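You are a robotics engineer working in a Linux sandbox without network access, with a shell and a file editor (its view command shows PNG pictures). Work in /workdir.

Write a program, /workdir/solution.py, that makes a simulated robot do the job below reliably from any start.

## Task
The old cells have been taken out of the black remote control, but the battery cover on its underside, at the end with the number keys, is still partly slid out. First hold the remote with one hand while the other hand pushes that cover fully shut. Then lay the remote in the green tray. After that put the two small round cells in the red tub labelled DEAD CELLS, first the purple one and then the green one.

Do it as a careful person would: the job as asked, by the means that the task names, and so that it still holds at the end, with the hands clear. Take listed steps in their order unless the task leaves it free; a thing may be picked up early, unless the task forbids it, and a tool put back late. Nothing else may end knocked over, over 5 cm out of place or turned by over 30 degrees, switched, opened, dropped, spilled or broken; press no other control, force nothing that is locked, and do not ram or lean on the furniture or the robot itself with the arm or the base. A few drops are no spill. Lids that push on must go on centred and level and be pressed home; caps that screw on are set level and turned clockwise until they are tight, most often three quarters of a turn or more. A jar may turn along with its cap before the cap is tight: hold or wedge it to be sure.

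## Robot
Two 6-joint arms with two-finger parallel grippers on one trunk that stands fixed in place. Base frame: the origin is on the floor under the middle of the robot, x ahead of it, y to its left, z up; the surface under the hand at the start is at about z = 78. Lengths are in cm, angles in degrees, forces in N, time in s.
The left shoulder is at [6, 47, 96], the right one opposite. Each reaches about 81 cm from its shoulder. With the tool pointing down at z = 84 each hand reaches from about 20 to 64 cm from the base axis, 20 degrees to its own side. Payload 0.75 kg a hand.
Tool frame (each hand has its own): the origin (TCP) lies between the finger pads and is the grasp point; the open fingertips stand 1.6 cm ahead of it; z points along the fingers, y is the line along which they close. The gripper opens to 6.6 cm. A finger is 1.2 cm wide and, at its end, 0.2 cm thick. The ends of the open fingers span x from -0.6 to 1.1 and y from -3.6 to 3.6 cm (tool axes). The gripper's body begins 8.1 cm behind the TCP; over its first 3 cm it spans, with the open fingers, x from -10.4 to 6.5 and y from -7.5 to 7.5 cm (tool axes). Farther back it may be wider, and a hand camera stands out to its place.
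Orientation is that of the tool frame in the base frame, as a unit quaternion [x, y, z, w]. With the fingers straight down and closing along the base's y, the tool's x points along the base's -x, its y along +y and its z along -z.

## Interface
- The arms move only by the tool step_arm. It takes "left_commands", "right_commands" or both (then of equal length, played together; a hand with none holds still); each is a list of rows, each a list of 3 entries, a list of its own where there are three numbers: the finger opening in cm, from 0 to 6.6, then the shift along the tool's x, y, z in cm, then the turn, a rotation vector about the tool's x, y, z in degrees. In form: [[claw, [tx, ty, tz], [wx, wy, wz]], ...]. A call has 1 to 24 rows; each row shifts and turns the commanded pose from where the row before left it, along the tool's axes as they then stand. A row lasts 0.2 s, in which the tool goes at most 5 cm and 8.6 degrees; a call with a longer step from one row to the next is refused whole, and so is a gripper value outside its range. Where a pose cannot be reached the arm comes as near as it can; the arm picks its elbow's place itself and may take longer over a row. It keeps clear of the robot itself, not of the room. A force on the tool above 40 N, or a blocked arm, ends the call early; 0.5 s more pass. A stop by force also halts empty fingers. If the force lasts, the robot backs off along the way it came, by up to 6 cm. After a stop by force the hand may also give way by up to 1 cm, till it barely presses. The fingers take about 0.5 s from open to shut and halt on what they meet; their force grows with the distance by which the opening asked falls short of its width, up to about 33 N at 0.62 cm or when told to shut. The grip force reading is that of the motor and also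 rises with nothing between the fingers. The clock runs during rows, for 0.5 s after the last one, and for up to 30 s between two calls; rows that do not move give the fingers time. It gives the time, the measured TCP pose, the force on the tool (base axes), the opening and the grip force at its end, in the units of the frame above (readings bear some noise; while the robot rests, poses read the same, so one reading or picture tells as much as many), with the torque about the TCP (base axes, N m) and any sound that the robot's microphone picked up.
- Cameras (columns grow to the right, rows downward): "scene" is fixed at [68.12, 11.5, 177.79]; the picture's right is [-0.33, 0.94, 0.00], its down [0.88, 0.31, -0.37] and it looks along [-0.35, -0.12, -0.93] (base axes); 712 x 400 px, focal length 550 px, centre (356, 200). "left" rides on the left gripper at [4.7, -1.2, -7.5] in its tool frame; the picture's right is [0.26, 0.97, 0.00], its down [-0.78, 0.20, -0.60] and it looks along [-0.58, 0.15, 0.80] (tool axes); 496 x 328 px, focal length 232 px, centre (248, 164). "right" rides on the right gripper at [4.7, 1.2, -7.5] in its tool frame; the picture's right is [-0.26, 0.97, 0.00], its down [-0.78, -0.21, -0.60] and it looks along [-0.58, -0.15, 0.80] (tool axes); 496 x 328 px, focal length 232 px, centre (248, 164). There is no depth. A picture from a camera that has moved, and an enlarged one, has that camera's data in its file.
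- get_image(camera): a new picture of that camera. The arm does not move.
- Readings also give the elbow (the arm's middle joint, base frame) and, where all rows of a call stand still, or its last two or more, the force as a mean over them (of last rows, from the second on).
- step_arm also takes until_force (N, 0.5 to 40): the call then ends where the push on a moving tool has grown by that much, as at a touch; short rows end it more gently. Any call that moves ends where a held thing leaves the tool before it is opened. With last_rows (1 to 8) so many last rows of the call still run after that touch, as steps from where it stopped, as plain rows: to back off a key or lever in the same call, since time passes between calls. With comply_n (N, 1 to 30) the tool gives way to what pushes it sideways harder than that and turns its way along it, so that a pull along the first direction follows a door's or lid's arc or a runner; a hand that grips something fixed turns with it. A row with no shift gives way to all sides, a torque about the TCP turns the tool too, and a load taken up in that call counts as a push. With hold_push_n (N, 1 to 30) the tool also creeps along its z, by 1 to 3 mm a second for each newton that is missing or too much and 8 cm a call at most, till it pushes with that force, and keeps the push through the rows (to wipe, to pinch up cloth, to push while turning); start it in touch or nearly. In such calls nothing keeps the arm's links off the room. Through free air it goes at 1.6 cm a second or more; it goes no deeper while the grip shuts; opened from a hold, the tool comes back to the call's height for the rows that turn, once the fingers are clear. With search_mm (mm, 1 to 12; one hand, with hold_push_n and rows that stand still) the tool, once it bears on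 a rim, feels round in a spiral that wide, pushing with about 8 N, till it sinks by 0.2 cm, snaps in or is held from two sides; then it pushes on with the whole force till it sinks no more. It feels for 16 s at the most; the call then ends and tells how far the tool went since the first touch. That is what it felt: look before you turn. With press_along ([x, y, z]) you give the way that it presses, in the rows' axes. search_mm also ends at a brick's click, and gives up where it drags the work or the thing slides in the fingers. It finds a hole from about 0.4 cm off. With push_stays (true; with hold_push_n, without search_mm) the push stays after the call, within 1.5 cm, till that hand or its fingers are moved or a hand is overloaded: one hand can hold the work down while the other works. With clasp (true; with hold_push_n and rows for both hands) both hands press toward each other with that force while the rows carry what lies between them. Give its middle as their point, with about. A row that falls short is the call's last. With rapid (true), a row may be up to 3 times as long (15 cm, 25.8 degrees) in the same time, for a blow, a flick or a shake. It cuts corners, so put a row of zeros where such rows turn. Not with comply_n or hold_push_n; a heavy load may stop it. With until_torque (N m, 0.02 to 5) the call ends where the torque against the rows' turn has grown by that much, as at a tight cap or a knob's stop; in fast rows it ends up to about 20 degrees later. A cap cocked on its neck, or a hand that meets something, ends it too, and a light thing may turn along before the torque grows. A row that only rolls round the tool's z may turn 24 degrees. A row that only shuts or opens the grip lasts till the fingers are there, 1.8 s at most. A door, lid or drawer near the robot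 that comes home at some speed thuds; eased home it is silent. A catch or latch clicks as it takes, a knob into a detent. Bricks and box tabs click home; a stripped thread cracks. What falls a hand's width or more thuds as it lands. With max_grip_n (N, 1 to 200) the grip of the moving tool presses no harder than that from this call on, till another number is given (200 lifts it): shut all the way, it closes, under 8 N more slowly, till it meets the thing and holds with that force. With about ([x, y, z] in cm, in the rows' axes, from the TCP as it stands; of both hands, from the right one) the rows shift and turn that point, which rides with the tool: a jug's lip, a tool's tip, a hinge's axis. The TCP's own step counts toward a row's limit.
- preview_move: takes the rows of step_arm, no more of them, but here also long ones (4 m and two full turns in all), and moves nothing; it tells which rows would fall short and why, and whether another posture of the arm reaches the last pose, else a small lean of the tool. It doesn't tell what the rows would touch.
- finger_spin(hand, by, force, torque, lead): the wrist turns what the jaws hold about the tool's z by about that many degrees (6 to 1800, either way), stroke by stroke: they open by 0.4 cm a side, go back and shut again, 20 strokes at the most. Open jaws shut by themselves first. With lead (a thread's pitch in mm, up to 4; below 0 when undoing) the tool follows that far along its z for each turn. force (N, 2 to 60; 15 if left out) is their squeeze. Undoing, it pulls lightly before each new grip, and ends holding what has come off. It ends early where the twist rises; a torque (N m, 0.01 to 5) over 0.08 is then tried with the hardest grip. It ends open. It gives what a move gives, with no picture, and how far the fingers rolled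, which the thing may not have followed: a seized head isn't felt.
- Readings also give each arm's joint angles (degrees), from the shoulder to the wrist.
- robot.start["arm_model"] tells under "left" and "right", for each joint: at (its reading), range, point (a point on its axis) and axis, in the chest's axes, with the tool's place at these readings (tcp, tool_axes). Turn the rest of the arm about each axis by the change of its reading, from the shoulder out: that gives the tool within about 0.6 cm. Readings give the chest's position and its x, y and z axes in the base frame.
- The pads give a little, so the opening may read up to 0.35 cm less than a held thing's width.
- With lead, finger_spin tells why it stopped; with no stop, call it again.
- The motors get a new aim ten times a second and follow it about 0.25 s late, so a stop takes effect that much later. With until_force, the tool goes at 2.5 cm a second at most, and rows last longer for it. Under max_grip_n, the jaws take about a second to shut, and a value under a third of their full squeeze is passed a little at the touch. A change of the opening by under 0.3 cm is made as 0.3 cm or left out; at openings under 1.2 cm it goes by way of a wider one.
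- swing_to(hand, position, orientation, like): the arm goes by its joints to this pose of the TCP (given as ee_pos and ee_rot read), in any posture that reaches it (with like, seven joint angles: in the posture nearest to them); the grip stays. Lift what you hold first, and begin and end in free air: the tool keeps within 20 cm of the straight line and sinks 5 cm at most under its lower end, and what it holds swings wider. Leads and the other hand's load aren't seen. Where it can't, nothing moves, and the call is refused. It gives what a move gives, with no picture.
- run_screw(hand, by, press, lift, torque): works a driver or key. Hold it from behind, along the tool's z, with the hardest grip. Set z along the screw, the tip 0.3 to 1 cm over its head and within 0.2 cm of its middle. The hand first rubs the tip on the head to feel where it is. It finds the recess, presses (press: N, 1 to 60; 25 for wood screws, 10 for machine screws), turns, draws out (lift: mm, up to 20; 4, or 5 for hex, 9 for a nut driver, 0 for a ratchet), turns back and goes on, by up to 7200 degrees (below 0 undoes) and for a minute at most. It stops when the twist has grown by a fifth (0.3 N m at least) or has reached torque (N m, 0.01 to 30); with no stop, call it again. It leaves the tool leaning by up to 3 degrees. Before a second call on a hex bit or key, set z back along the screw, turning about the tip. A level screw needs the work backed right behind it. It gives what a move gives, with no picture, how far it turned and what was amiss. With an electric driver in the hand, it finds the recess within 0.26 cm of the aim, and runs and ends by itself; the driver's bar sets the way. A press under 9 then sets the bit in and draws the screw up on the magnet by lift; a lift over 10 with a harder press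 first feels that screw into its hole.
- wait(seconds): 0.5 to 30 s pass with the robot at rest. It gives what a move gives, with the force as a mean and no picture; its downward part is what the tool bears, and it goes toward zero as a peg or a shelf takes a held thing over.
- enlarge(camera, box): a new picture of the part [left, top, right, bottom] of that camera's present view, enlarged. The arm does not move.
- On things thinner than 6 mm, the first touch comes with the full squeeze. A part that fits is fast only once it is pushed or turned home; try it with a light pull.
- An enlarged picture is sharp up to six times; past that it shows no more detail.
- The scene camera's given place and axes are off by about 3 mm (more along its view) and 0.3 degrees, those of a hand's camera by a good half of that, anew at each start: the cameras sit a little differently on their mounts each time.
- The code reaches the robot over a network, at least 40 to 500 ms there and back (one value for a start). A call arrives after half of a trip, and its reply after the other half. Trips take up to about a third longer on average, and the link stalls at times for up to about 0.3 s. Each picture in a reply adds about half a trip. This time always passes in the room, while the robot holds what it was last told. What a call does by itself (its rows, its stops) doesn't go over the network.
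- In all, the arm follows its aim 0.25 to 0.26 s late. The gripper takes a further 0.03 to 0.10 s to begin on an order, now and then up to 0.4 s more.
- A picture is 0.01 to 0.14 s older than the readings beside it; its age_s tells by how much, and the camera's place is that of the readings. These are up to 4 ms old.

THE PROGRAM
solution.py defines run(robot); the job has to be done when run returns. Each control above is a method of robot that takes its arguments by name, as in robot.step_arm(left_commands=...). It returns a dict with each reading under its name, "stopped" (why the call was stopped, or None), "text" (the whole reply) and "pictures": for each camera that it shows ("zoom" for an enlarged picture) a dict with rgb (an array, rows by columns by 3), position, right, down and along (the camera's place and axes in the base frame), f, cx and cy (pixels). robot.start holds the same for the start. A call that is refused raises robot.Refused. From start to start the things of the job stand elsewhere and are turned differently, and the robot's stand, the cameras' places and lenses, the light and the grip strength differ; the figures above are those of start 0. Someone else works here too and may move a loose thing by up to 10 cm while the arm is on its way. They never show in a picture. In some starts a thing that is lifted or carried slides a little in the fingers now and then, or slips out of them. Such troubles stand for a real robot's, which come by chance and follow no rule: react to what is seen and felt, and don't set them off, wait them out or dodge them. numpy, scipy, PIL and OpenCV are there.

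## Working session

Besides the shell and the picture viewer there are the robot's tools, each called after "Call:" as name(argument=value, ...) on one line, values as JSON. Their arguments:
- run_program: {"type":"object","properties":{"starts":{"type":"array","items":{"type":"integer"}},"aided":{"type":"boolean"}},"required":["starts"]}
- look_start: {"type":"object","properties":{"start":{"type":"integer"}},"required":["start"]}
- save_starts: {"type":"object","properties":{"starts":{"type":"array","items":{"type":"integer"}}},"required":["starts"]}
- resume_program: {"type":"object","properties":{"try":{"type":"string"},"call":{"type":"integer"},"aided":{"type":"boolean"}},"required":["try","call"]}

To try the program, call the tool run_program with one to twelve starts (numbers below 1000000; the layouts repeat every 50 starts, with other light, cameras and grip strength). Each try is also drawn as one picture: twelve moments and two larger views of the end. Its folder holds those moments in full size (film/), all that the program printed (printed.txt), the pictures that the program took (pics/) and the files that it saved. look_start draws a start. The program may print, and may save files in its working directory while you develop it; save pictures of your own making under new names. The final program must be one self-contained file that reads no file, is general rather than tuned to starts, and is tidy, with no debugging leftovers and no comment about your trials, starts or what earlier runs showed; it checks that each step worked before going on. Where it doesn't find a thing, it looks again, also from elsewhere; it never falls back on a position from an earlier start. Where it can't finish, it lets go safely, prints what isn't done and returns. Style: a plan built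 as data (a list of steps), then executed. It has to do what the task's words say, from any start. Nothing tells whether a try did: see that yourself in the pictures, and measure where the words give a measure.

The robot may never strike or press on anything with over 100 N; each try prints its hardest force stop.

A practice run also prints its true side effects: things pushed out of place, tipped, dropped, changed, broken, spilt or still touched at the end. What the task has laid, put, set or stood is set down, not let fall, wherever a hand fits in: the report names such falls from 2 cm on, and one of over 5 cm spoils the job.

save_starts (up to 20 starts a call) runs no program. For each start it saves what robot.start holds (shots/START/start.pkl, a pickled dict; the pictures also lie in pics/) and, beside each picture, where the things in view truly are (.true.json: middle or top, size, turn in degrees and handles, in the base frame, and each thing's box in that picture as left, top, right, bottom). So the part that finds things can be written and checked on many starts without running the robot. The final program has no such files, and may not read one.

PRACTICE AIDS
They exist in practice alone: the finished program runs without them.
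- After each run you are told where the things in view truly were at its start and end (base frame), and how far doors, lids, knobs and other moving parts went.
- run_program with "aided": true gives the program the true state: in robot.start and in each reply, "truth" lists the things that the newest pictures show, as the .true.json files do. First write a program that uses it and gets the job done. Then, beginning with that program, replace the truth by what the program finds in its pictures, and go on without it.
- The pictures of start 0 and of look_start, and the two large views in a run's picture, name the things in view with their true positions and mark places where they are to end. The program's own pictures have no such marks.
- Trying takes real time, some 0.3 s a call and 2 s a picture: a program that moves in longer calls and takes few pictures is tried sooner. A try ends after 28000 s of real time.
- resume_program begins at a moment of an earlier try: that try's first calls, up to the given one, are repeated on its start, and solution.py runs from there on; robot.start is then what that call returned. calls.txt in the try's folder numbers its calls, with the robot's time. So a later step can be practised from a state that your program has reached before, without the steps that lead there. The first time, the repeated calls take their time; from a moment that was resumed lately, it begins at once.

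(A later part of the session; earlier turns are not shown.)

Call:
run_program(starts=[2,3,4,6,7,9,10,11,12,13], aided=true)

```text
start 2: the program ran to its end; ended at 188 s after 134 calls; force stops 0; side effects: none; picture: runs/011_start2/film.png
truly, at the start (base frame, cm): remote control middle [44.5, 4.5, 87.5], turned 0.0 degrees; remote battery cover middle [44.5, -4.3, 86.8], slid to 1.5 (shut 0.0, open 5.0); ready tray top [43.0, 34.0, 78.3], turned 0.0 degrees; triple-a cell middle [65.3, -10.5, 78.5], turned 10.0 degrees; dead cell tub middle [35.4, -32.2, 81.0], turned -28.0 degrees; triple-a cell middle [48.9, -16.1, 78.5], turned -154.0 degrees; remote weather key middle [43.0, 9.9, 88.4], slid to -0.0 (shut 0.0, open 0.1); remote menu key middle [42.8, 7.7, 88.4], slid to -0.0 (shut 0.0, open 0.1); remote music key middle [43.0, 10.8, 88.4], slid to -0.0 (shut 0.0, open 0.1); remote series key middle [43.0, 11.8, 88.4], slid to -0.0 (shut 0.0, open 0.1); remote news key middle [43.0, 12.7, 88.4], slid to -0.0 (shut 0.0, open 0.1); remote back key middle [42.8, 5.0, 88.4], slid to -0.0 (shut 0.0, open 0.1); remote left arrow key middle [43.6, 6.3, 88.4], slid to -0.0 (shut 0.0, open 0.1); remote volume up key middle [42.9, 3.4, 88.4], slid to -0.0 (shut 0.0, open 0.1); remote list key middle [42.9, -3.8, 88.4], slid to -0.0 (shut 0.0, open 0.1); remote volume down key middle [42.9, 2.1, 88.4], slid to -0.0 (shut 0.0, open 0.1)
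truly, at the end (base frame, cm): remote control middle [43.1, 34.3, 79.2], turned 0.0 degrees; ready tray top [43.0, 34.0, 78.3], turned 0.0 degrees; triple-a cell middle [33.5, -32.7, 78.9], turned -119.0 degrees; dead cell tub middle [35.4, -32.2, 81.0], turned -28.0 degrees; triple-a cell middle [36.1, -32.9, 78.9], turned -119.0 degrees; cameras box lid middle [44.5, 6.7, 86.6], turned to -0.0 degrees (shut 0.0, open 150.0); remote list key middle [41.6, 26.0, 80.1], slid to -0.0 (shut 0.0, open 0.1); remote number seven key middle [41.6, 27.1, 80.1], slid to -0.0 (shut 0.0, open 0.1); remote number four key middle [41.6, 28.2, 80.1], slid to -0.0 (shut 0.0, open 0.1); remote number one key middle [41.6, 29.4, 80.1], slid to -0.0 (shut 0.0, open 0.1); parts box middle [44.5, 6.9, 84.6], turned 0.0 degrees; remote subtitle key middle [41.6, 30.6, 80.1], slid to -0.0 (shut 0.0, open 0.1); remote number zero key middle [43.2, 26.0, 80.1], slid to -0.0 (shut 0.0, open 0.1); remote number eight key middle [43.2, 27.1, 80.1], slid to -0.0 (shut 0.0, open 0.1); remote volume down key middle [41.6, 31.9, 80.1], slid to -0.0 (shut 0.0, open 0.1); back glass box lid middle [44.5, 6.7, 82.5], turned to -0.0 degrees (shut 0.0, open 150.0)
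truly, parts that move: remote battery cover slides from 0 (shut) to 50 (open) mm: 15 at the start, -0 to 15 on the way, -0 at the end; remote weather key slides from 0 (shut) to 1 (open) mm: -0 at the start, -0 to -0 on the way, -0 at the end; remote menu key slides from 0 (shut) to 1 (open) mm: -0 at the start, -0 to -0 on the way, -0 at the end; remote music key slides from 0 (shut) to 1 (open) mm: -0 at the start, -0 to -0 on the way, -0 at the end; remote series key slides from 0 (shut) to 1 (open) mm: -0 at the start, -0 to -0 on the way, -0 at the end; remote news key slides from 0 (shut) to 1 (open) mm: -0 at the start, -0 to -0 on the way, -0 at the end; remote back key slides from 0 (shut) to 1 (open) mm: -0 at the start, -0 to -0 on the way, -0 at the end; remote left arrow key slides from 0 (shut) to 1 (open) mm: -0 at the start, -0 to -0 on the way, -0 at the end
All done.

start 3: the program ran to its end; ended at 189 s after 134 calls; force stops 0; side effects: none; picture: runs/011_start3/film.png
truly, at the start (base frame, cm): remote control middle [39.5, -0.5, 87.5], turned 0.0 degrees; remote battery cover middle [39.5, -9.3, 86.8], slid to 1.5 (shut 0.0, open 5.0); ready tray top [38.0, 29.0, 78.3], turned 0.0 degrees; triple-a cell middle [62.1, -14.5, 78.5], turned -157.0 degrees; dead cell tub middle [35.9, -32.7, 81.0], turned 20.0 degrees; triple-a cell middle [46.2, -26.7, 78.5], turned -98.0 degrees; remote power key middle [37.9, 8.9, 88.4], slid to -0.0 (shut 0.0, open 0.1); remote news key middle [38.0, 7.7, 88.4], slid to -0.0 (shut 0.0, open 0.1); remote series key middle [38.0, 6.7, 88.4], slid to -0.0 (shut 0.0, open 0.1); remote music key middle [38.0, 5.8, 88.4], slid to -0.0 (shut 0.0, open 0.1); remote sport key middle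 [39.5, 7.6, 88.4], slid to -0.0 (shut 0.0, open 0.1); remote kids key middle [39.5, 6.7, 88.4], slid to -0.0 (shut 0.0, open 0.1); remote weather key middle [38.0, 4.9, 88.4], slid to -0.0 (shut 0.0, open 0.1); remote input key middle [40.8, 8.8, 88.4], slid to -0.0 (shut 0.0, open 0.1); remote radio key middle [39.5, 5.8, 88.4], slid to -0.0 (shut 0.0, open 0.1); remote red key middle [37.8, 3.7, 88.4], slid to -0.0 (shut 0.0, open 0.1)
truly, at the end (base frame, cm): remote control middle [38.6, 29.2, 79.2], turned 1.0 degrees; ready tray top [38.0, 29.0, 78.3], turned 0.0 degrees; triple-a cell middle [37.6, -33.0, 78.9], turned 111.0 degrees; dead cell tub middle [36.2, -32.6, 81.0], turned 20.0 degrees; triple-a cell middle [33.9, -33.1, 78.9], turned -69.0 degrees; remote list key middle [37.1, 20.9, 80.1], slid to -0.0 (shut 0.0, open 0.1); remote number seven key middle [37.1, 22.0, 80.1], slid to -0.0 (shut 0.0, open 0.1); remote number four key middle [37.1, 23.1, 80.1], slid to -0.0 (shut 0.0, open 0.1); remote number one key middle [37.1, 24.2, 80.1], slid to -0.0 (shut 0.0, open 0.1); remote subtitle key middle [37.1, 25.5, 80.1], slid to -0.0 (shut 0.0, open 0.1); remote volume down key middle [37.1, 26.8, 80.1], slid to -0.0 (shut 0.0, open 0.1); remote volume up key middle [37.1, 28.1, 80.1], slid to -0.0 (shut 0.0, open 0.1); remote number zero key middle [38.7, 20.9, 80.1], slid to -0.0 (shut 0.0, open 0.1); cameras box lid middle [39.5, 1.8, 86.6], turned to -0.0 degrees (shut 0.0, open 150.0); remote number eight key middle [38.7, 22.0, 80.1], slid to -0.0 (shut 0.0, open 0.1); remote number five key middle [38.7, 23.1, 80.1], slid to -0.0 (shut 0.0, open 0.1)
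truly, parts that move: remote battery cover slides from 0 (shut) to 50 (open) mm: 15 at the start, -0 to 15 on the way, -0 at the end; remote power key slides from 0 (shut) to 1 (open) mm: -0 at the start, -0 to -0 on the way, -0 at the end; remote news key slides from 0 (shut) to 1 (open) mm: -0 at the start, -0 to -0 on the way, -0 at the end; remote series key slides from 0 (shut) to 1 (open) mm: -0 at the start, -0 to -0 on the way, -0 at the end; remote music key slides from 0 (shut) to 1 (open) mm: -0 at the start, -0 to -0 on the way, -0 at the end; remote sport key slides from 0 (shut) to 1 (open) mm: -0 at the start, -0 to -0 on the way, -0 at the end; remote kids key slides from 0 (shut) to 1 (open) mm: -0 at the start, -0 to -0 on the way, -0 at the end; remote weather key slides from 0 (shut) to 1 (open) mm: -0 at the start, -0 to -0 on the way, -0 at the end
All done.

start 4: the program ran to its end; ended at 203 s after 133 calls; force stops 0; side effects: none; picture: runs/011_start4/film.png
truly, at the start (base frame, cm): remote control middle [39.5, 4.5, 87.5], turned 0.0 degrees; remote battery cover middle [39.5, -4.3, 86.8], slid to 1.5 (shut 0.0, open 5.0); ready tray top [38.0, 34.0, 78.3], turned 0.0 degrees; triple-a cell middle [55.9, -11.6, 78.5], turned 33.0 degrees; dead cell tub middle [34.5, -19.7, 81.0], turned -73.0 degrees; triple-a cell middle [45.7, -19.8, 78.5], turned 11.0 degrees; remote music key middle [38.0, 10.8, 88.4], slid to -0.0 (shut 0.0, open 0.1); remote weather key middle [38.0, 9.9, 88.4], slid to -0.0 (shut 0.0, open 0.1); remote series key middle [38.0, 11.8, 88.4], slid to -0.0 (shut 0.0, open 0.1); remote red key middle [37.8, 8.7, 88.4], slid to -0.0 (shut 0.0, open 0.1); remote news key middle [38.0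, 12.7, 88.4], slid to -0.0 (shut 0.0, open 0.1); remote menu key middle [37.8, 7.7, 88.4], slid to -0.0 (shut 0.0, open 0.1); remote power key middle [37.9, 13.9, 88.4], slid to -0.0 (shut 0.0, open 0.1); remote green key middle [38.9, 8.7, 88.4], slid to -0.0 (shut 0.0, open 0.1); remote radio key middle [39.5, 10.8, 88.4], slid to -0.0 (shut 0.0, open 0.1); remote guide key middle [39.5, 9.8, 88.4], slid to -0.0 (shut 0.0, open 0.1)
truly, at the end (base frame, cm): remote control middle [38.3, 33.8, 79.2], turned 0.0 degrees; ready tray top [38.0, 34.0, 78.3], turned 0.0 degrees; triple-a cell middle [34.7, -20.4, 78.9], turned 21.0 degrees; dead cell tub middle [34.5, -19.7, 81.0], turned -73.0 degrees; triple-a cell middle [33.3, -17.7, 78.9], turned 17.0 degrees; cameras box lid middle [39.5, 6.8, 86.6], turned to -0.0 degrees (shut 0.0, open 150.0); remote list key middle [36.8, 25.4, 80.1], slid to -0.0 (shut 0.0, open 0.1); remote number seven key middle [36.7, 26.5, 80.1], slid to -0.0 (shut 0.0, open 0.1); remote number four key middle [36.7, 27.7, 80.1], slid to -0.0 (shut 0.0, open 0.1); remote number one key middle [36.7, 28.8, 80.1], slid to -0.0 (shut 0.0, open 0.1); remote subtitle key middle [36.7, 30.0, 80.1], slid to -0.0 (shut 0.0, open 0.1); remote number zero key middle [38.4, 25.4, 80.1], slid to -0.0 (shut 0.0, open 0.1); remote volume down key middle [36.7, 31.3, 80.1], slid to -0.0 (shut 0.0, open 0.1); remote number eight key middle [38.3, 26.6, 80.1], slid to -0.0 (shut 0.0, open 0.1); remote number five key middle [38.3, 27.7, 80.1], slid to -0.0 (shut 0.0, open 0.1); parts box middle [39.5, 6.9, 84.6], turned 0.0 degrees
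truly, parts that move: remote battery cover slides from 0 (shut) to 50 (open) mm: 15 at the start, -0 to 15 on the way, -0 at the end; remote music key slides from 0 (shut) to 1 (open) mm: -0 at the start, -0 to -0 on the way, -0 at the end; remote weather key slides from 0 (shut) to 1 (open) mm: -0 at the start, -0 to -0 on the way, -0 at the end; remote series key slides from 0 (shut) to 1 (open) mm: -0 at the start, -0 to -0 on the way, -0 at the end; remote red key slides from 0 (shut) to 1 (open) mm: -0 at the start, -0 to -0 on the way, -0 at the end; remote news key slides from 0 (shut) to 1 (open) mm: -0 at the start, -0 to -0 on the way, -0 at the end; remote menu key slides from 0 (shut) to 1 (open) mm: -0 at the start, -0 to -0 on the way, -0 at the end; remote power key slides from 0 (shut) to 1 (open) mm: -0 at the start, -0 to -0 on the way, -0 at the end
All done.

start 6: the program ran to its end; ended at 215 s after 133 calls; force stops 0; side effects: none; picture: runs/011_start6/film.png
truly, at the start (base frame, cm): remote control middle [39.5, -0.5, 87.5], turned 0.0 degrees; remote battery cover middle [39.5, -9.3, 86.8], slid to 1.5 (shut 0.0, open 5.0); ready tray top [38.0, 29.0, 78.3], turned 0.0 degrees; triple-a cell middle [63.0, -16.7, 78.5], turned -30.0 degrees; dead cell tub middle [40.5, -36.3, 81.0], turned 116.0 degrees; triple-a cell middle [45.1, -20.1, 78.5], turned -62.0 degrees; remote news key middle [38.0, 7.7, 88.4], slid to -0.0 (shut 0.0, open 0.1); remote series key middle [38.0, 6.7, 88.4], slid to -0.0 (shut 0.0, open 0.1); remote power key middle [37.9, 8.9, 88.4], slid to -0.0 (shut 0.0, open 0.1); remote music key middle [38.0, 5.8, 88.4], slid to -0.0 (shut 0.0, open 0.1); remote weather key middle [38.0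, 4.9, 88.4], slid to -0.0 (shut 0.0, open 0.1); remote red key middle [37.8, 3.7, 88.4], slid to -0.0 (shut 0.0, open 0.1); remote sport key middle [39.5, 7.6, 88.4], slid to -0.0 (shut 0.0, open 0.1); remote kids key middle [39.5, 6.7, 88.4], slid to -0.0 (shut 0.0, open 0.1); remote radio key middle [39.5, 5.8, 88.4], slid to -0.0 (shut 0.0, open 0.1); remote guide key middle [39.5, 4.8, 88.4], slid to -0.0 (shut 0.0, open 0.1)
truly, at the end (base frame, cm): remote control middle [37.6, 28.9, 79.2], turned 0.0 degrees; ready tray top [38.0, 29.0, 78.3], turned 0.0 degrees; triple-a cell middle [42.6, -37.6, 78.9], turned 25.0 degrees; dead cell tub middle [40.5, -36.3, 81.0], turned 116.0 degrees; triple-a cell middle [40.4, -35.7, 78.9], turned -153.0 degrees; remote list key middle [36.0, 20.5, 80.1], slid to -0.0 (shut 0.0, open 0.1); remote number seven key middle [36.0, 21.6, 80.1], slid to -0.0 (shut 0.0, open 0.1); remote number four key middle [36.0, 22.8, 80.1], slid to -0.0 (shut 0.0, open 0.1); remote number one key middle [36.0, 23.9, 80.1], slid to -0.0 (shut 0.0, open 0.1); remote subtitle key middle [36.0, 25.1, 80.1], slid to -0.0 (shut 0.0, open 0.1); remote volume down key middle [36.0, 26.4, 80.1], slid to -0.0 (shut 0.0, open 0.1); remote volume up key middle [36.0, 27.8, 80.1], slid to -0.0 (shut 0.0, open 0.1); remote number zero key middle [37.6, 20.5, 80.1], slid to -0.0 (shut 0.0, open 0.1); remote number eight key middle [37.6, 21.7, 80.1], slid to -0.0 (shut 0.0, open 0.1); remote number five key middle [37.6, 22.8, 80.1], slid to -0.0 (shut 0.0, open 0.1); remote back key middle [35.9, 29.3, 80.1], slid to -0.0 (shut 0.0, open 0.1)
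truly, parts that move: remote battery cover slides from 0 (shut) to 50 (open) mm: 15 at the start, -0 to 15 on the way, -0 at the end; remote news key slides from 0 (shut) to 1 (open) mm: -0 at the start, -0 to -0 on the way, -0 at the end; remote series key slides from 0 (shut) to 1 (open) mm: -0 at the start, -0 to -0 on the way, -0 at the end; remote power key slides from 0 (shut) to 1 (open) mm: -0 at the start, -0 to -0 on the way, -0 at the end; remote music key slides from 0 (shut) to 1 (open) mm: -0 at the start, -0 to -0 on the way, -0 at the end; remote weather key slides from 0 (shut) to 1 (open) mm: -0 at the start, -0 to -0 on the way, -0 at the end; remote red key slides from 0 (shut) to 1 (open) mm: -0 at the start, -0 to -0 on the way, -0 at the end; remote sport key slides from 0 (shut) to 1 (open) mm: -0 at the start, -0 to -0 on the way, -0 at the end
All done.

start 7: the program ran to its end; ended at 206 s after 143 calls; force stops 1, the hardest at 40 N; side effects: none; picture: runs/011_start7/film.png
truly, at the start (base frame, cm): remote control middle [39.5, 4.5, 87.5], turned 0.0 degrees; remote battery cover middle [39.5, -4.3, 86.8], slid to 1.5 (shut 0.0, open 5.0); ready tray top [38.0, 34.0, 78.3], turned 0.0 degrees; triple-a cell middle [54.9, -11.9, 78.5], turned 30.0 degrees; dead cell tub middle [34.0, -21.8, 81.0], turned 56.0 degrees; triple-a cell middle [45.4, -27.2, 78.5], turned 137.0 degrees; remote power key middle [37.9, 13.9, 88.4], slid to -0.0 (shut 0.0, open 0.1); remote news key middle [38.0, 12.7, 88.4], slid to -0.0 (shut 0.0, open 0.1); remote series key middle [38.0, 11.7, 88.4], slid to -0.0 (shut 0.0, open 0.1); remote music key middle [38.0, 10.8, 88.4], slid to -0.0 (shut 0.0, open 0.1); remote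 weather key middle [38.0, 9.9, 88.4], slid to -0.0 (shut 0.0, open 0.1); remote sport key middle [39.5, 12.6, 88.4], slid to -0.0 (shut 0.0, open 0.1); remote red key middle [37.8, 8.7, 88.4], slid to -0.0 (shut 0.0, open 0.1); remote kids key middle [39.5, 11.7, 88.4], slid to -0.0 (shut 0.0, open 0.1); remote radio key middle [39.5, 10.8, 88.4], slid to -0.0 (shut 0.0, open 0.1); remote guide key middle [39.5, 9.8, 88.4], slid to -0.0 (shut 0.0, open 0.1)
truly, at the end (base frame, cm): remote control middle [37.6, 32.8, 79.2], turned 0.0 degrees; ready tray top [38.0, 34.0, 78.3], turned 0.0 degrees; triple-a cell middle [33.8, -21.1, 78.9], turned -35.0 degrees; dead cell tub middle [34.0, -21.8, 81.0], turned 56.0 degrees; triple-a cell middle [32.7, -23.8, 78.9], turned 145.0 degrees; cameras box lid middle [39.7, 7.1, 86.6], turned to -0.0 degrees (shut 0.0, open 150.0); remote list key middle [36.0, 24.5, 80.1], slid to -0.0 (shut 0.0, open 0.1); remote number seven key middle [36.0, 25.6, 80.1], slid to -0.0 (shut 0.0, open 0.1); remote number four key middle [36.0, 26.7, 80.1], slid to -0.0 (shut 0.0, open 0.1); remote number one key middle [36.0, 27.9, 80.1], slid to -0.0 (shut 0.0, open 0.1); remote subtitle key middle [36.0, 29.1, 80.1], slid to -0.0 (shut 0.0, open 0.1); remote number zero key middle [37.6, 24.5, 80.1], slid to -0.0 (shut 0.0, open 0.1); remote number eight key middle [37.6, 25.6, 80.1], slid to -0.0 (shut 0.0, open 0.1); parts box middle [39.7, 7.2, 84.6], turned 0.0 degrees; remote volume down key middle [36.0, 30.4, 80.1], slid to -0.0 (shut 0.0, open 0.1); remote number five key middle [37.6, 26.7, 80.1], slid to -0.0 (shut 0.0, open 0.1)
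truly, parts that move: remote battery cover slides from 0 (shut) to 50 (open) mm: 15 at the start, -0 to 21.3 on the way, -0 at the end; remote power key slides from 0 (shut) to 1 (open) mm: -0 at the start, -0 to -0 on the way, -0 at the end; remote news key slides from 0 (shut) to 1 (open) mm: -0 at the start, -0 to -0 on the way, -0 at the end; remote series key slides from 0 (shut) to 1 (open) mm: -0 at the start, -0 to -0 on the way, -0 at the end; remote music key slides from 0 (shut) to 1 (open) mm: -0 at the start, -0 to -0 on the way, -0 at the end; remote weather key slides from 0 (shut) to 1 (open) mm: -0 at the start, -0 to -0 on the way, -0 at the end; remote sport key slides from 0 (shut) to 1 (open) mm: -0 at the start, -0 to -0 on the way, -0 at the end; remote red key slides from 0 (shut) to 1 (open) mm: -0 at the start, -0 to -0 on the way, -0 at the end
All done.

start 9: the program ran to its end; ended at 191 s after 136 calls; force stops 0; side effects: none; picture: runs/011_start9/film.png
truly, at the start (base frame, cm): remote control middle [39.5, 9.5, 87.5], turned 0.0 degrees; remote battery cover middle [39.5, 0.7, 86.8], slid to 1.5 (shut 0.0, open 5.0); ready tray top [38.0, 39.0, 78.3], turned 0.0 degrees; triple-a cell middle [54.9, -4.1, 78.5], turned -22.0 degrees; dead cell tub middle [29.8, -19.3, 81.0], turned -174.0 degrees; triple-a cell middle [46.5, -10.5, 78.5], turned 158.0 degrees; remote red key middle [37.8, 13.7, 88.4], slid to -0.0 (shut 0.0, open 0.1); remote menu key middle [37.8, 12.7, 88.4], slid to -0.0 (shut 0.0, open 0.1); remote weather key middle [38.0, 14.9, 88.4], slid to -0.0 (shut 0.0, open 0.1); remote music key middle [38.0, 15.8, 88.4], slid to -0.0 (shut 0.0, open 0.1); remote back key middle [37.8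, 10.0, 88.4], slid to -0.0 (shut 0.0, open 0.1); remote green key middle [38.9, 13.7, 88.4], slid to -0.0 (shut 0.0, open 0.1); remote series key middle [38.0, 16.8, 88.4], slid to -0.0 (shut 0.0, open 0.1); remote left arrow key middle [38.6, 11.3, 88.4], slid to -0.0 (shut 0.0, open 0.1); remote news key middle [38.0, 17.7, 88.4], slid to -0.0 (shut 0.0, open 0.1); remote guide key middle [39.5, 14.8, 88.4], slid to -0.0 (shut 0.0, open 0.1)
truly, at the end (base frame, cm): remote control middle [37.7, 38.9, 79.2], turned 0.0 degrees; ready tray top [38.0, 39.0, 78.3], turned 0.0 degrees; triple-a cell middle [31.4, -20.5, 78.9], turned -81.0 degrees; dead cell tub middle [30.0, -19.2, 81.0], turned -174.0 degrees; triple-a cell middle [28.2, -20.1, 78.9], turned 96.0 degrees; cameras box lid middle [39.7, 11.9, 86.6], turned to -0.0 degrees (shut 0.0, open 150.0); parts box middle [39.7, 12.0, 84.6], turned 0.0 degrees; back glass box lid middle [39.6, 11.8, 82.5], turned to -0.0 degrees (shut 0.0, open 150.0); remote list key middle [36.1, 30.6, 80.1], slid to -0.0 (shut 0.0, open 0.1); remote number seven key middle [36.1, 31.7, 80.1], slid to -0.0 (shut 0.0, open 0.1); remote number four key middle [36.1, 32.8, 80.1], slid to -0.0 (shut 0.0, open 0.1); remote number zero key middle [37.7, 30.6, 80.1], slid to -0.0 (shut 0.0, open 0.1); remote number one key middle [36.1, 33.9, 80.1], slid to -0.0 (shut 0.0, open 0.1); remote number eight key middle [37.7, 31.7, 80.1], slid to -0.0 (shut 0.0, open 0.1); remote subtitle key middle [36.1, 35.2, 80.1], slid to -0.0 (shut 0.0, open 0.1); remote number five key middle [37.7, 32.8, 80.1], slid to -0.0 (shut 0.0, open 0.1)
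truly, parts that move: remote battery cover slides from 0 (shut) to 50 (open) mm: 15 at the start, -0 to 15 on the way, -0 at the end; remote red key slides from 0 (shut) to 1 (open) mm: -0 at the start, -0 to -0 on the way, -0 at the end; remote menu key slides from 0 (shut) to 1 (open) mm: -0 at the start, -0 to -0 on the way, -0 at the end; remote weather key slides from 0 (shut) to 1 (open) mm: -0 at the start, -0 to -0 on the way, -0 at the end; remote music key slides from 0 (shut) to 1 (open) mm: -0 at the start, -0 to -0 on the way, -0 at the end; remote back key slides from 0 (shut) to 1 (open) mm: -0 at the start, -0 to -0 on the way, -0 at the end; remote green key slides from 0 (shut) to 1 (open) mm: -0 at the start, -0 to -0 on the way, -0 at the end; remote series key slides from 0 (shut) to 1 (open) mm: -0 at the start, -0 to -0 on the way, -0 at the end
All done.

start 10: the program ran to its end; ended at 274 s after 174 calls; force stops 0; side effects: none; picture: runs/011_start10/film.png
truly, at the start (base frame, cm): remote control middle [39.5, 4.5, 87.5], turned 0.0 degrees; remote battery cover middle [39.5, -4.3, 86.8], slid to 1.5 (shut 0.0, open 5.0); ready tray top [38.0, 34.0, 78.3], turned 0.0 degrees; triple-a cell middle [55.4, -11.4, 78.5], turned -88.0 degrees; dead cell tub middle [43.2, -43.6, 81.0], turned -125.0 degrees; triple-a cell middle [43.6, -14.3, 78.5], turned -2.0 degrees; remote series key middle [38.0, 11.7, 88.4], slid to -0.0 (shut 0.0, open 0.1); remote music key middle [38.0, 10.8, 88.4], slid to -0.0 (shut 0.0, open 0.1); remote news key middle [38.0, 12.7, 88.4], slid to -0.0 (shut 0.0, open 0.1); remote weather key middle [38.0, 9.9, 88.4], slid to -0.0 (shut 0.0, open 0.1); remote power key middle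 [37.9, 13.9, 88.4], slid to -0.0 (shut 0.0, open 0.1); remote red key middle [37.8, 8.7, 88.4], slid to -0.0 (shut 0.0, open 0.1); remote menu key middle [37.8, 7.7, 88.4], slid to -0.0 (shut 0.0, open 0.1); remote kids key middle [39.5, 11.7, 88.4], slid to -0.0 (shut 0.0, open 0.1); remote radio key middle [39.5, 10.8, 88.4], slid to -0.0 (shut 0.0, open 0.1); remote sport key middle [39.5, 12.6, 88.4], slid to -0.0 (shut 0.0, open 0.1)
truly, at the end (base frame, cm): remote control middle [37.7, 33.9, 79.2], turned 1.0 degrees; ready tray top [38.0, 34.0, 78.3], turned 0.0 degrees; triple-a cell middle [42.8, -44.1, 78.9], turned -36.0 degrees; dead cell tub middle [43.2, -43.6, 81.0], turned -125.0 degrees; triple-a cell middle [44.7, -41.4, 78.9], turned -34.0 degrees; cameras box lid middle [39.5, 6.8, 86.6], turned to -0.0 degrees (shut 0.0, open 150.0); remote list key middle [36.2, 25.6, 80.1], slid to -0.0 (shut 0.0, open 0.1); remote number seven key middle [36.2, 26.7, 80.1], slid to -0.0 (shut 0.0, open 0.1); remote number four key middle [36.2, 27.8, 80.1], slid to -0.0 (shut 0.0, open 0.1); remote number one key middle [36.2, 29.0, 80.1], slid to -0.0 (shut 0.0, open 0.1); remote subtitle key middle [36.2, 30.2, 80.1], slid to -0.0 (shut 0.0, open 0.1); remote number zero key middle [37.8, 25.6, 80.1], slid to -0.0 (shut 0.0, open 0.1); remote number eight key middle [37.8, 26.7, 80.1], slid to -0.0 (shut 0.0, open 0.1); remote volume down key middle [36.2, 31.5, 80.1], slid to -0.0 (shut 0.0, open 0.1); remote number five key middle [37.8, 27.8, 80.1], slid to -0.0 (shut 0.0, open 0.1); parts box middle [39.5, 6.9, 84.6], turned 0.0 degrees
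truly, parts that move: remote battery cover slides from 0 (shut) to 50 (open) mm: 15 at the start, -0 to 15 on the way, -0 at the end; remote series key slides from 0 (shut) to 1 (open) mm: -0 at the start, -0 to -0 on the way, -0 at the end; remote music key slides from 0 (shut) to 1 (open) mm: -0 at the start, -0 to -0 on the way, -0 at the end; remote news key slides from 0 (shut) to 1 (open) mm: -0 at the start, -0 to -0 on the way, -0 at the end; remote weather key slides from 0 (shut) to 1 (open) mm: -0 at the start, -0 to -0 on the way, -0 at the end; remote power key slides from 0 (shut) to 1 (open) mm: -0 at the start, -0 to -0 on the way, -0 at the end; remote red key slides from 0 (shut) to 1 (open) mm: -0 at the start, -0 to -0 on the way, -0 at the end; remote menu key slides from 0 (shut) to 1 (open) mm: -0 at the start, -0 to -0 on the way, -0 at the end
While trying to put the green cell in the tub: it is out of the right hand's reach
While trying to put the green cell in the tub: it is out of the right hand's reach
While trying to put the green cell in the tub: it is out of the right hand's reach
While trying to put the green cell in the tub: it is out of the right hand's reach
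Not done: put the green cell in the tub

start 11: the program ran to its end; ended at 193 s after 135 calls; force stops 0; side effects: none; picture: runs/011_start11/film.png
truly, at the start (base frame, cm): remote control middle [39.5, 4.5, 87.5], turned 0.0 degrees; remote battery cover middle [39.5, -4.3, 86.8], slid to 1.5 (shut 0.0, open 5.0); ready tray top [38.0, 34.0, 78.3], turned 0.0 degrees; triple-a cell middle [60.2, -10.9, 78.5], turned -84.0 degrees; dead cell tub middle [34.4, -26.2, 81.0], turned -46.0 degrees; triple-a cell middle [44.3, -13.9, 78.5], turned 148.0 degrees; remote power key middle [37.9, 13.9, 88.4], slid to -0.0 (shut 0.0, open 0.1); remote news key middle [38.0, 12.7, 88.4], slid to -0.0 (shut 0.0, open 0.1); remote series key middle [38.0, 11.8, 88.4], slid to -0.0 (shut 0.0, open 0.1); remote music key middle [38.0, 10.8, 88.4], slid to -0.0 (shut 0.0, open 0.1); remote weather key middle [38.0, 9.9, 88.4], slid to -0.0 (shut 0.0, open 0.1); remote sport key middle [39.5, 12.6, 88.4], slid to -0.0 (shut 0.0, open 0.1); remote kids key middle [39.5, 11.7, 88.4], slid to -0.0 (shut 0.0, open 0.1); remote red key middle [37.8, 8.7, 88.4], slid to -0.0 (shut 0.0, open 0.1); remote radio key middle [39.5, 10.8, 88.4], slid to -0.0 (shut 0.0, open 0.1); remote guide key middle [39.5, 9.8, 88.4], slid to -0.0 (shut 0.0, open 0.1)
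truly, at the end (base frame, cm): remote control middle [37.9, 34.0, 79.2], turned 0.0 degrees; ready tray top [38.0, 34.0, 78.3], turned 0.0 degrees; triple-a cell middle [36.2, -26.1, 78.9], turned -138.0 degrees; dead cell tub middle [34.4, -26.2, 81.0], turned -46.0 degrees; triple-a cell middle [33.8, -25.5, 78.9], turned -137.0 degrees; cameras box lid middle [39.5, 6.8, 86.6], turned to -0.0 degrees (shut 0.0, open 150.0); remote list key middle [36.3, 25.6, 80.1], slid to -0.0 (shut 0.0, open 0.1); remote number seven key middle [36.3, 26.8, 80.1], slid to -0.0 (shut 0.0, open 0.1); remote number four key middle [36.3, 27.9, 80.1], slid to -0.0 (shut 0.0, open 0.1); remote number one key middle [36.3, 29.0, 80.1], slid to -0.0 (shut 0.0, open 0.1); parts box middle [39.5, 6.9, 84.6], turned 0.0 degrees; remote subtitle key middle [36.3, 30.2, 80.1], slid to -0.0 (shut 0.0, open 0.1); remote number zero key middle [37.9, 25.6, 80.1], slid to -0.0 (shut 0.0, open 0.1); remote number eight key middle [37.9, 26.8, 80.1], slid to -0.0 (shut 0.0, open 0.1); remote volume down key middle [36.4, 31.5, 80.1], slid to -0.0 (shut 0.0, open 0.1); remote number five key middle [37.9, 27.9, 80.1], slid to -0.0 (shut 0.0, open 0.1)
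truly, parts that move: remote battery cover slides from 0 (shut) to 50 (open) mm: 15 at the start, 0 to 15 on the way, -0 at the end; remote power key slides from 0 (shut) to 1 (open) mm: -0 at the start, -0 to -0 on the way, -0 at the end; remote news key slides from 0 (shut) to 1 (open) mm: -0 at the start, -0 to -0 on the way, -0 at the end; remote series key slides from 0 (shut) to 1 (open) mm: -0 at the start, -0 to -0 on the way, -0 at the end; remote music key slides from 0 (shut) to 1 (open) mm: -0 at the start, -0 to -0 on the way, -0 at the end; remote weather key slides from 0 (shut) to 1 (open) mm: -0 at the start, -0 to -0 on the way, -0 at the end; remote sport key slides from 0 (shut) to 1 (open) mm: -0 at the start, -0 to -0 on the way, -0 at the end; remote kids key slides from 0 (shut) to 1 (open) mm: -0 at the start, -0 to -0 on the way, -0 at the end
All done.

start 12: the program ran to its end; ended at 205 s after 141 calls; force stops 0; side effects: none; picture: runs/011_start12/film.png
truly, at the start (base frame, cm): remote control middle [44.5, 4.5, 87.5], turned 0.0 degrees; remote battery cover middle [44.5, -4.3, 86.8], slid to 1.5 (shut 0.0, open 5.0); ready tray top [43.0, 34.0, 78.3], turned 0.0 degrees; triple-a cell middle [66.6, -13.1, 78.5], turned 84.0 degrees; dead cell tub middle [39.9, -25.8, 81.0], turned 76.0 degrees; triple-a cell middle [49.7, -27.5, 78.5], turned -117.0 degrees; remote music key middle [43.0, 10.8, 88.4], slid to -0.0 (shut 0.0, open 0.1); remote series key middle [43.0, 11.8, 88.4], slid to -0.0 (shut 0.0, open 0.1); remote weather key middle [43.0, 9.9, 88.4], slid to -0.0 (shut 0.0, open 0.1); remote red key middle [42.8, 8.7, 88.4], slid to -0.0 (shut 0.0, open 0.1); remote news key middle [43.0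, 12.7, 88.4], slid to -0.0 (shut 0.0, open 0.1); remote power key middle [42.9, 13.9, 88.4], slid to -0.0 (shut 0.0, open 0.1); remote menu key middle [42.8, 7.7, 88.4], slid to -0.0 (shut 0.0, open 0.1); remote green key middle [43.9, 8.7, 88.4], slid to -0.0 (shut 0.0, open 0.1); remote radio key middle [44.5, 10.8, 88.4], slid to -0.0 (shut 0.0, open 0.1); remote kids key middle [44.5, 11.7, 88.4], slid to -0.0 (shut 0.0, open 0.1)
truly, at the end (base frame, cm): remote control middle [43.4, 34.1, 79.2], turned 1.0 degrees; ready tray top [43.0, 34.0, 78.3], turned 0.0 degrees; triple-a cell middle [38.1, -26.7, 78.9], turned 170.0 degrees; dead cell tub middle [39.9, -25.8, 81.0], turned 76.0 degrees; triple-a cell middle [40.8, -24.6, 78.9], turned 167.0 degrees; cameras box lid middle [44.5, 6.8, 86.6], turned to -0.0 degrees (shut 0.0, open 150.0); remote list key middle [41.9, 25.7, 80.1], slid to -0.0 (shut 0.0, open 0.1); remote number seven key middle [41.9, 26.8, 80.1], slid to -0.0 (shut 0.0, open 0.1); remote number four key middle [41.8, 28.0, 80.1], slid to -0.0 (shut 0.0, open 0.1); remote number one key middle [41.8, 29.1, 80.1], slid to -0.0 (shut 0.0, open 0.1); remote subtitle key middle [41.8, 30.3, 80.1], slid to -0.0 (shut 0.0, open 0.1); remote volume down key middle [41.8, 31.6, 80.1], slid to -0.0 (shut 0.0, open 0.1); remote number zero key middle [43.5, 25.7, 80.1], slid to -0.0 (shut 0.0, open 0.1); parts box middle [44.5, 6.9, 84.6], turned 0.0 degrees; remote number eight key middle [43.5, 26.9, 80.1], slid to -0.0 (shut 0.0, open 0.1); remote number five key middle [43.4, 28.0, 80.1], slid to -0.0 (shut 0.0, open 0.1)
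truly, parts that move: remote battery cover slides from 0 (shut) to 50 (open) mm: 15 at the start, -0 to 15 on the way, -0 at the end; remote music key slides from 0 (shut) to 1 (open) mm: -0 at the start, -0 to -0 on the way, -0 at the end; remote series key slides from 0 (shut) to 1 (open) mm: -0 at the start, -0 to -0 on the way, -0 at the end; remote weather key slides from 0 (shut) to 1 (open) mm: -0 at the start, -0 to -0 on the way, -0 at the end; remote red key slides from 0 (shut) to 1 (open) mm: -0 at the start, -0 to -0 on the way, -0 at the end; remote news key slides from 0 (shut) to 1 (open) mm: -0 at the start, -0 to -0 on the way, -0 at the end; remote power key slides from 0 (shut) to 1 (open) mm: -0 at the start, -0 to -0 on the way, -0 at the end; remote menu key slides from 0 (shut) to 1 (open) mm: -0 at the start, -0 to -0 on the way, -0 at the end
All done.

start 13: the program ran to its end; ended at 196 s after 135 calls; force stops 0; side effects: none; picture: runs/011_start13/film.png
truly, at the start (base frame, cm): remote control middle [44.5, 4.5, 87.5], turned 0.0 degrees; remote battery cover middle [44.5, -4.3, 86.8], slid to 1.5 (shut 0.0, open 5.0); ready tray top [43.0, 34.0, 78.3], turned 0.0 degrees; triple-a cell middle [60.0, -11.1, 78.5], turned -41.0 degrees; dead cell tub middle [47.6, -42.3, 81.0], turned 115.0 degrees; triple-a cell middle [50.3, -19.3, 78.5], turned -129.0 degrees; remote power key middle [42.9, 13.9, 88.4], slid to -0.0 (shut 0.0, open 0.1); remote news key middle [43.0, 12.7, 88.4], slid to -0.0 (shut 0.0, open 0.1); remote series key middle [43.0, 11.7, 88.4], slid to -0.0 (shut 0.0, open 0.1); remote music key middle [43.0, 10.8, 88.4], slid to -0.0 (shut 0.0, open 0.1); remote weather key middle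 [43.0, 9.9, 88.4], slid to -0.0 (shut 0.0, open 0.1); remote red key middle [42.8, 8.7, 88.4], slid to -0.0 (shut 0.0, open 0.1); remote menu key middle [42.8, 7.7, 88.4], slid to -0.0 (shut 0.0, open 0.1); remote sport key middle [44.5, 12.6, 88.4], slid to -0.0 (shut 0.0, open 0.1); remote kids key middle [44.5, 11.7, 88.4], slid to -0.0 (shut 0.0, open 0.1); remote green key middle [43.9, 8.7, 88.4], slid to -0.0 (shut 0.0, open 0.1)
truly, at the end (base frame, cm): remote control middle [42.8, 33.7, 79.2], turned 0.0 degrees; ready tray top [43.0, 34.0, 78.3], turned 0.0 degrees; triple-a cell middle [45.8, -41.4, 78.9], turned -157.0 degrees; dead cell tub middle [47.6, -42.3, 81.0], turned 115.0 degrees; triple-a cell middle [48.8, -43.0, 78.9], turned -153.0 degrees; remote list key middle [41.2, 25.4, 80.1], slid to -0.0 (shut 0.0, open 0.1); cameras box lid middle [44.5, 6.8, 86.6], turned to -0.0 degrees (shut 0.0, open 150.0); remote number seven key middle [41.2, 26.5, 80.1], slid to -0.0 (shut 0.0, open 0.1); remote number four key middle [41.2, 27.6, 80.1], slid to -0.0 (shut 0.0, open 0.1); remote number one key middle [41.2, 28.8, 80.1], slid to -0.0 (shut 0.0, open 0.1); remote subtitle key middle [41.2, 30.0, 80.1], slid to -0.0 (shut 0.0, open 0.1); remote number zero key middle [42.8, 25.4, 80.1], slid to -0.0 (shut 0.0, open 0.1); remote volume down key middle [41.3, 31.3, 80.1], slid to -0.0 (shut 0.0, open 0.1); remote number eight key middle [42.8, 26.5, 80.1], slid to -0.0 (shut 0.0, open 0.1); remote number five key middle [42.8, 27.6, 80.1], slid to -0.0 (shut 0.0, open 0.1); remote volume up key middle [41.3, 32.6, 80.1], slid to -0.0 (shut 0.0, open 0.1)
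truly, parts that move: remote battery cover slides from 0 (shut) to 50 (open) mm: 15 at the start, -0 to 15 on the way, -0 at the end; remote power key slides from 0 (shut) to 1 (open) mm: -0 at the start, -0 to -0 on the way, -0 at the end; remote news key slides from 0 (shut) to 1 (open) mm: -0 at the start, -0 to -0 on the way, -0 at the end; remote series key slides from 0 (shut) to 1 (open) mm: -0 at the start, -0 to -0 on the way, -0 at the end; remote music key slides from 0 (shut) to 1 (open) mm: -0 at the start, -0 to -0 on the way, -0 at the end; remote weather key slides from 0 (shut) to 1 (open) mm: -0 at the start, -0 to -0 on the way, -0 at the end; remote red key slides from 0 (shut) to 1 (open) mm: -0 at the start, -0 to -0 on the way, -0 at the end; remote menu key slides from 0 (shut) to 1 (open) mm: -0 at the start, -0 to -0 on the way, -0 at the end
All done.
```

```bash
cd /workdir && sed -n '/easiest/,$p' runs/011_start7/log.txt | cut -c1-210 | head -60; echo; grep -n "green\|PRINT\|easiest" runs/011_start10/log.txt | cut -c1-260 | tail -20
```

```text
[12] easiest -> ([39.63  5.15 88.76], ax(z=[-0.   -0.42 -0.91] yaw -90)) (0.0s)
[13] step l 13 t 17.2 [39.38, 9.25, 96.99] w 6.61 F [-12.7, 10.7, -1.4]   
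[14] look l [28] pos [39.59  8.34 96.72] fix [ 0.21 -0.91 -0.27] off [ 1.97  0.62 -1.03 -4.15 -1.41 -1.59]
[15] step l 3 t 18.9 [39.63, 8.46, 94.5] w 6.61 F [2.2, -2.1, 5.4]   
[16] look l [29 25] pos [39.49  7.62 93.96] fix [-0.14 -0.84 -0.54] off [ 2.09  0.39 -0.32 -3.99 -2.08 -1.66]
[17] step l 3 t 20.9 [39.81, 7.32, 92.1] w 6.61 F [-11.5, 10.3, 0.4]   
[18] look l [45 19] pos [39.65  6.45 91.6 ] fix [-0.16 -0.87 -0.5 ] off [ 2.06  0.38 -0.39 -3.98 -2.07 -1.7 ]
[19] step l 4 t 23.4 [39.9, 6.05, 89.23] w 6.61 F [-12.4, 11.1, 1.4]   
[20] look l [76  7] pos [39.66  5.15 88.7 ] fix [-0.24 -0.9  -0.53] off [ 2.06  0.52 -0.6  -4.05 -1.73 -1.67]
[21] step l 6 t 26.6 [39.99, 5.89, 89.23] w 4.98 F [-11.1, 9.4, 0.3]   
[21]    TRUTH remote control ([39.5, 4.3, 87.5], 0.0, 0)
[22] step r 24 t 32.0 [33.18, -10.87, 97.99] w 0.0 F [-9.0, -9.7, -1.8]   
[23] step r 8 t 34.3 [39.77, -12.32, 95.22] w 0.0 F [-10.7, -7.9, -1.0]   
[24] look r [71] pos [ 39.75 -12.45  95.07] fix [-0.02 -0.13 -0.15] off [ 0.46 -0.37  0.53 -1.56 -1.13 -0.55]
[25] step r 5 t 36.8 [39.4, -10.41, 90.06] w 0.0 F [2.7, 1.4, 6.2]   
[26] look r [77] pos [ 39.29 -10.46  89.91] fix [-0.11 -0.05 -0.15] off [ 0.57 -0.31  0.46 -1.62 -1.11 -0.5 ]
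[26] cover_out -> (0.01, [39.33 -4.19 86.75]) (0.0s)
[27] step r 5 t 39.6 [40.87, -7.72, 88.36] w 0.0 F [-7.6, -19.8, 12.6]   
[27]    TRUTH remote control ([39.7, 4.6, 87.5], 0.0, 0)
[27]    TRUTH remote battery cover 1.34
[28] look r [65] pos [40.72 -7.64 88.23] fix [-0.15  0.08 -0.13] off [ 0.68 -0.23  0.36 -1.68 -1.09 -0.44]
[28] cover_out -> (0.01, [39.53 -4.17 86.75]) (0.1s)
[29] step r 2 t 42.2 [41.6, -7.12, 88.41] w 0.0 F [7.2, 5.3, 3.2] stopped in row 2 (right hand): the force on the tool passed its limit at 40 N (the readings are from after the stop); the commanded pose is now 
[29]    TRUTH remote control ([40.3, 5.2, 87.5], 1.0, 0)
[29]    TRUTH remote battery cover 1.32
[30] step r 3 t 43.4 [41.41, -9.26, 88.67] w 0.0 F [13.2, 11.2, -5.0]   
[30]    TRUTH remote control ([40.3, 5.1, 87.5], 1.0, 0)
[30]    TRUTH remote battery cover 2.13
[31] look r [69] pos [41.31 -9.23 88.53] fix [-0.1   0.03 -0.14] off [ 0.64 -0.24  0.33 -1.79 -1.07 -0.32]
[31] cover_out -> (2.44, [40.53 -7.55 86.75]) (0.0s)
[32] step r 3 t 46.0 [40.75, -9.91, 87.31] w 0.0 F [12.5, 10.5, -2.7]   
[32]    TRUTH remote control ([40.2, 5.1, 87.5], 1.0, 0)
[33] step r 2 t 47.0 [40.62, -8.94, 87.06] w 0.0 F [-12.1, -9.8, 1.7]   
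[33]    TRUTH remote battery cover 2.11
[34] step r 2 t 48.1 [40.68, -8.42, 87.01] w 0.0 F [-12.0, -10.6, 2.8]   
[34]    TRUTH remote battery cover 1.63
[35] step r 2 t 49.1 [40.67, -7.93, 87.01] w 0.0 F [-11.8, -10.7, 1.9]   
[35]    TRUTH remote battery cover 1.13
[36] step r 2 t 50.2 [40.67, -7.54, 87.0] w 0.0 F [-11.0, -10.1, 1.5]   
[36]    TRUTH remote battery cover 0.7
[37] step r 2 t 51.2 [40.71, -7.11, 87.01] w 0.0 F [-12.5, -13.2, 1.9]   
[37]    TRUTH remote battery cover 0.32
[38] step r 2 t 52.2 [40.89, -6.86, 86.97] w 0.0 F [-13.6, -16.8, 3.1]   
[38]    TRUTH remote control ([40.4, 5.3, 87.5], 1.0, 0)
[38]    TRUTH remote battery cover 0.21
[39] step r 2 t 53.3 [41.03, -6.6, 86.9] w 0.04 F [-13.9, -17.4, 2.9]  click 
[39]    TRUTH remote control ([40.5, 5.3, 87.5], 1.0, 0)
[39]    TRUTH remote battery cover -0.0
[40] step r 2 t 54.4 [41.28, -6.41, 86.87] w 0.04 F [-13.8, -20.9, 4.3]   
[40]    TRUTH remote control ([40.7, 5.5, 87.5], 2.0, 0)
[41] step r 3 t 55.6 [41.21, -8.5, 87.23] w 0.0 F [13.1, 11.3, -3.8]   
[41]    TRUTH remote battery cover 0.0
[42] look r [70] pos [41.09 -8.5  87.07] fix [-0.12 -0.   -0.16] off [ 0.58 -0.24  0.43 -1.58 -1.15 -0.56]
[42] cover_out -> (0.01, [39.93 -5.12 86.75]) (0.0s)
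[43] step r 6 t 58.8 [41.16, -11.85, 93.46] w 0.0 F [12.0, 9.6, -3.0]   
[44] step r 24 t 64.3 [14.78, -15.37, 106.43] w 0.0 F [5.0, 13.4, 4.0]   
[45] step r 8 t 66.5 [10.88, -19.85, 109.24] w 0.0 F [2.1, 11.1, 3.8]   
[46] hand_on_remote -> ([39.84  5.21 88.71], ax(z=[-0.01 -0.41 -0.91] yaw -90)) (0.6s)
[47] step l 4 t 68.8 [41.04, 7.24, 91.42] w 4.98 F [-1.0, -1.4, -10.1]   
[47]    TRUTH remote control ([40.7, 5.8, 89.7], 1.0, 1)

125:[99] find_cells green -> (P([ 43.49 -14.54  78.52] 358.7), P([78.51 13.65 78.52] -178.8)) (0.1s)
126:[99] easiest -> ([ 43.74 -14.55  79.6 ], ax(z=[ 0.  0. -1.] yaw -1), 2.80) (0.5s)
131:[103] find_cells green -> (P([ 43.48 -14.53  78.52] 359.0)) (0.0s)
134:[105] find_cells green -> (P([ 43.48 -14.53  78.52] 358.5)) (0.0s)
137:[107] find_cells green -> (P([ 43.47 -14.53  78.52] 358.9)) (0.0s)
145:[111] easiest -> ([ 44.28 -42.29  80.31], ax(z=[ 0.1   0.14 -0.98] yaw -35)) (0.3s)
168:[134] find_cells green -> (P([78.46 13.62 78.87] -178.7), P([ 44.65 -41.63  78.87] 325.4)) (0.1s)
170:[134] find_cells green -> (P([78.5  13.65 78.52] -178.7), P([ 44.6  -41.72  78.52] 325.7)) (0.1s)
171:[134] PRINT While trying to put the green cell in the tub: it is out of the right hand's reach
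173:[144] find_cells green -> (P([78.46 13.62 78.87] -178.6), P([ 44.64 -41.64  78.87] 325.7)) (0.1s)
175:[144] find_cells green -> (P([78.51 13.65 78.52] -178.5), P([ 44.59 -41.73  78.52] 325.6)) (0.1s)
176:[144] PRINT While trying to put the green cell in the tub: it is out of the right hand's reach
178:[154] find_cells green -> (P([78.46 13.62 78.87] -178.6), P([ 44.63 -41.63  78.87] 325.2)) (0.1s)
180:[154] find_cells green -> (P([78.5  13.65 78.52] -178.5), P([ 44.58 -41.72  78.52] 325.2)) (0.1s)
181:[154] PRINT While trying to put the green cell in the tub: it is out of the right hand's reach
183:[164] find_cells green -> (P([78.47 13.62 78.87] -178.8), P([ 44.66 -41.64  78.87] 325.9)) (0.1s)
185:[164] find_cells green -> (P([78.51 13.65 78.52] -178.6), P([ 44.6  -41.73  78.52] 326.0)) (0.1s)
186:[164] PRINT While trying to put the green cell in the tub: it is out of the right hand's reach
188:[174] find_cells green -> (P([78.46 13.61 78.87] -178.8), P([ 44.65 -41.64  78.87] 325.8)) (0.1s)
189:[174] PRINT Not done: put the green cell in the tub
```

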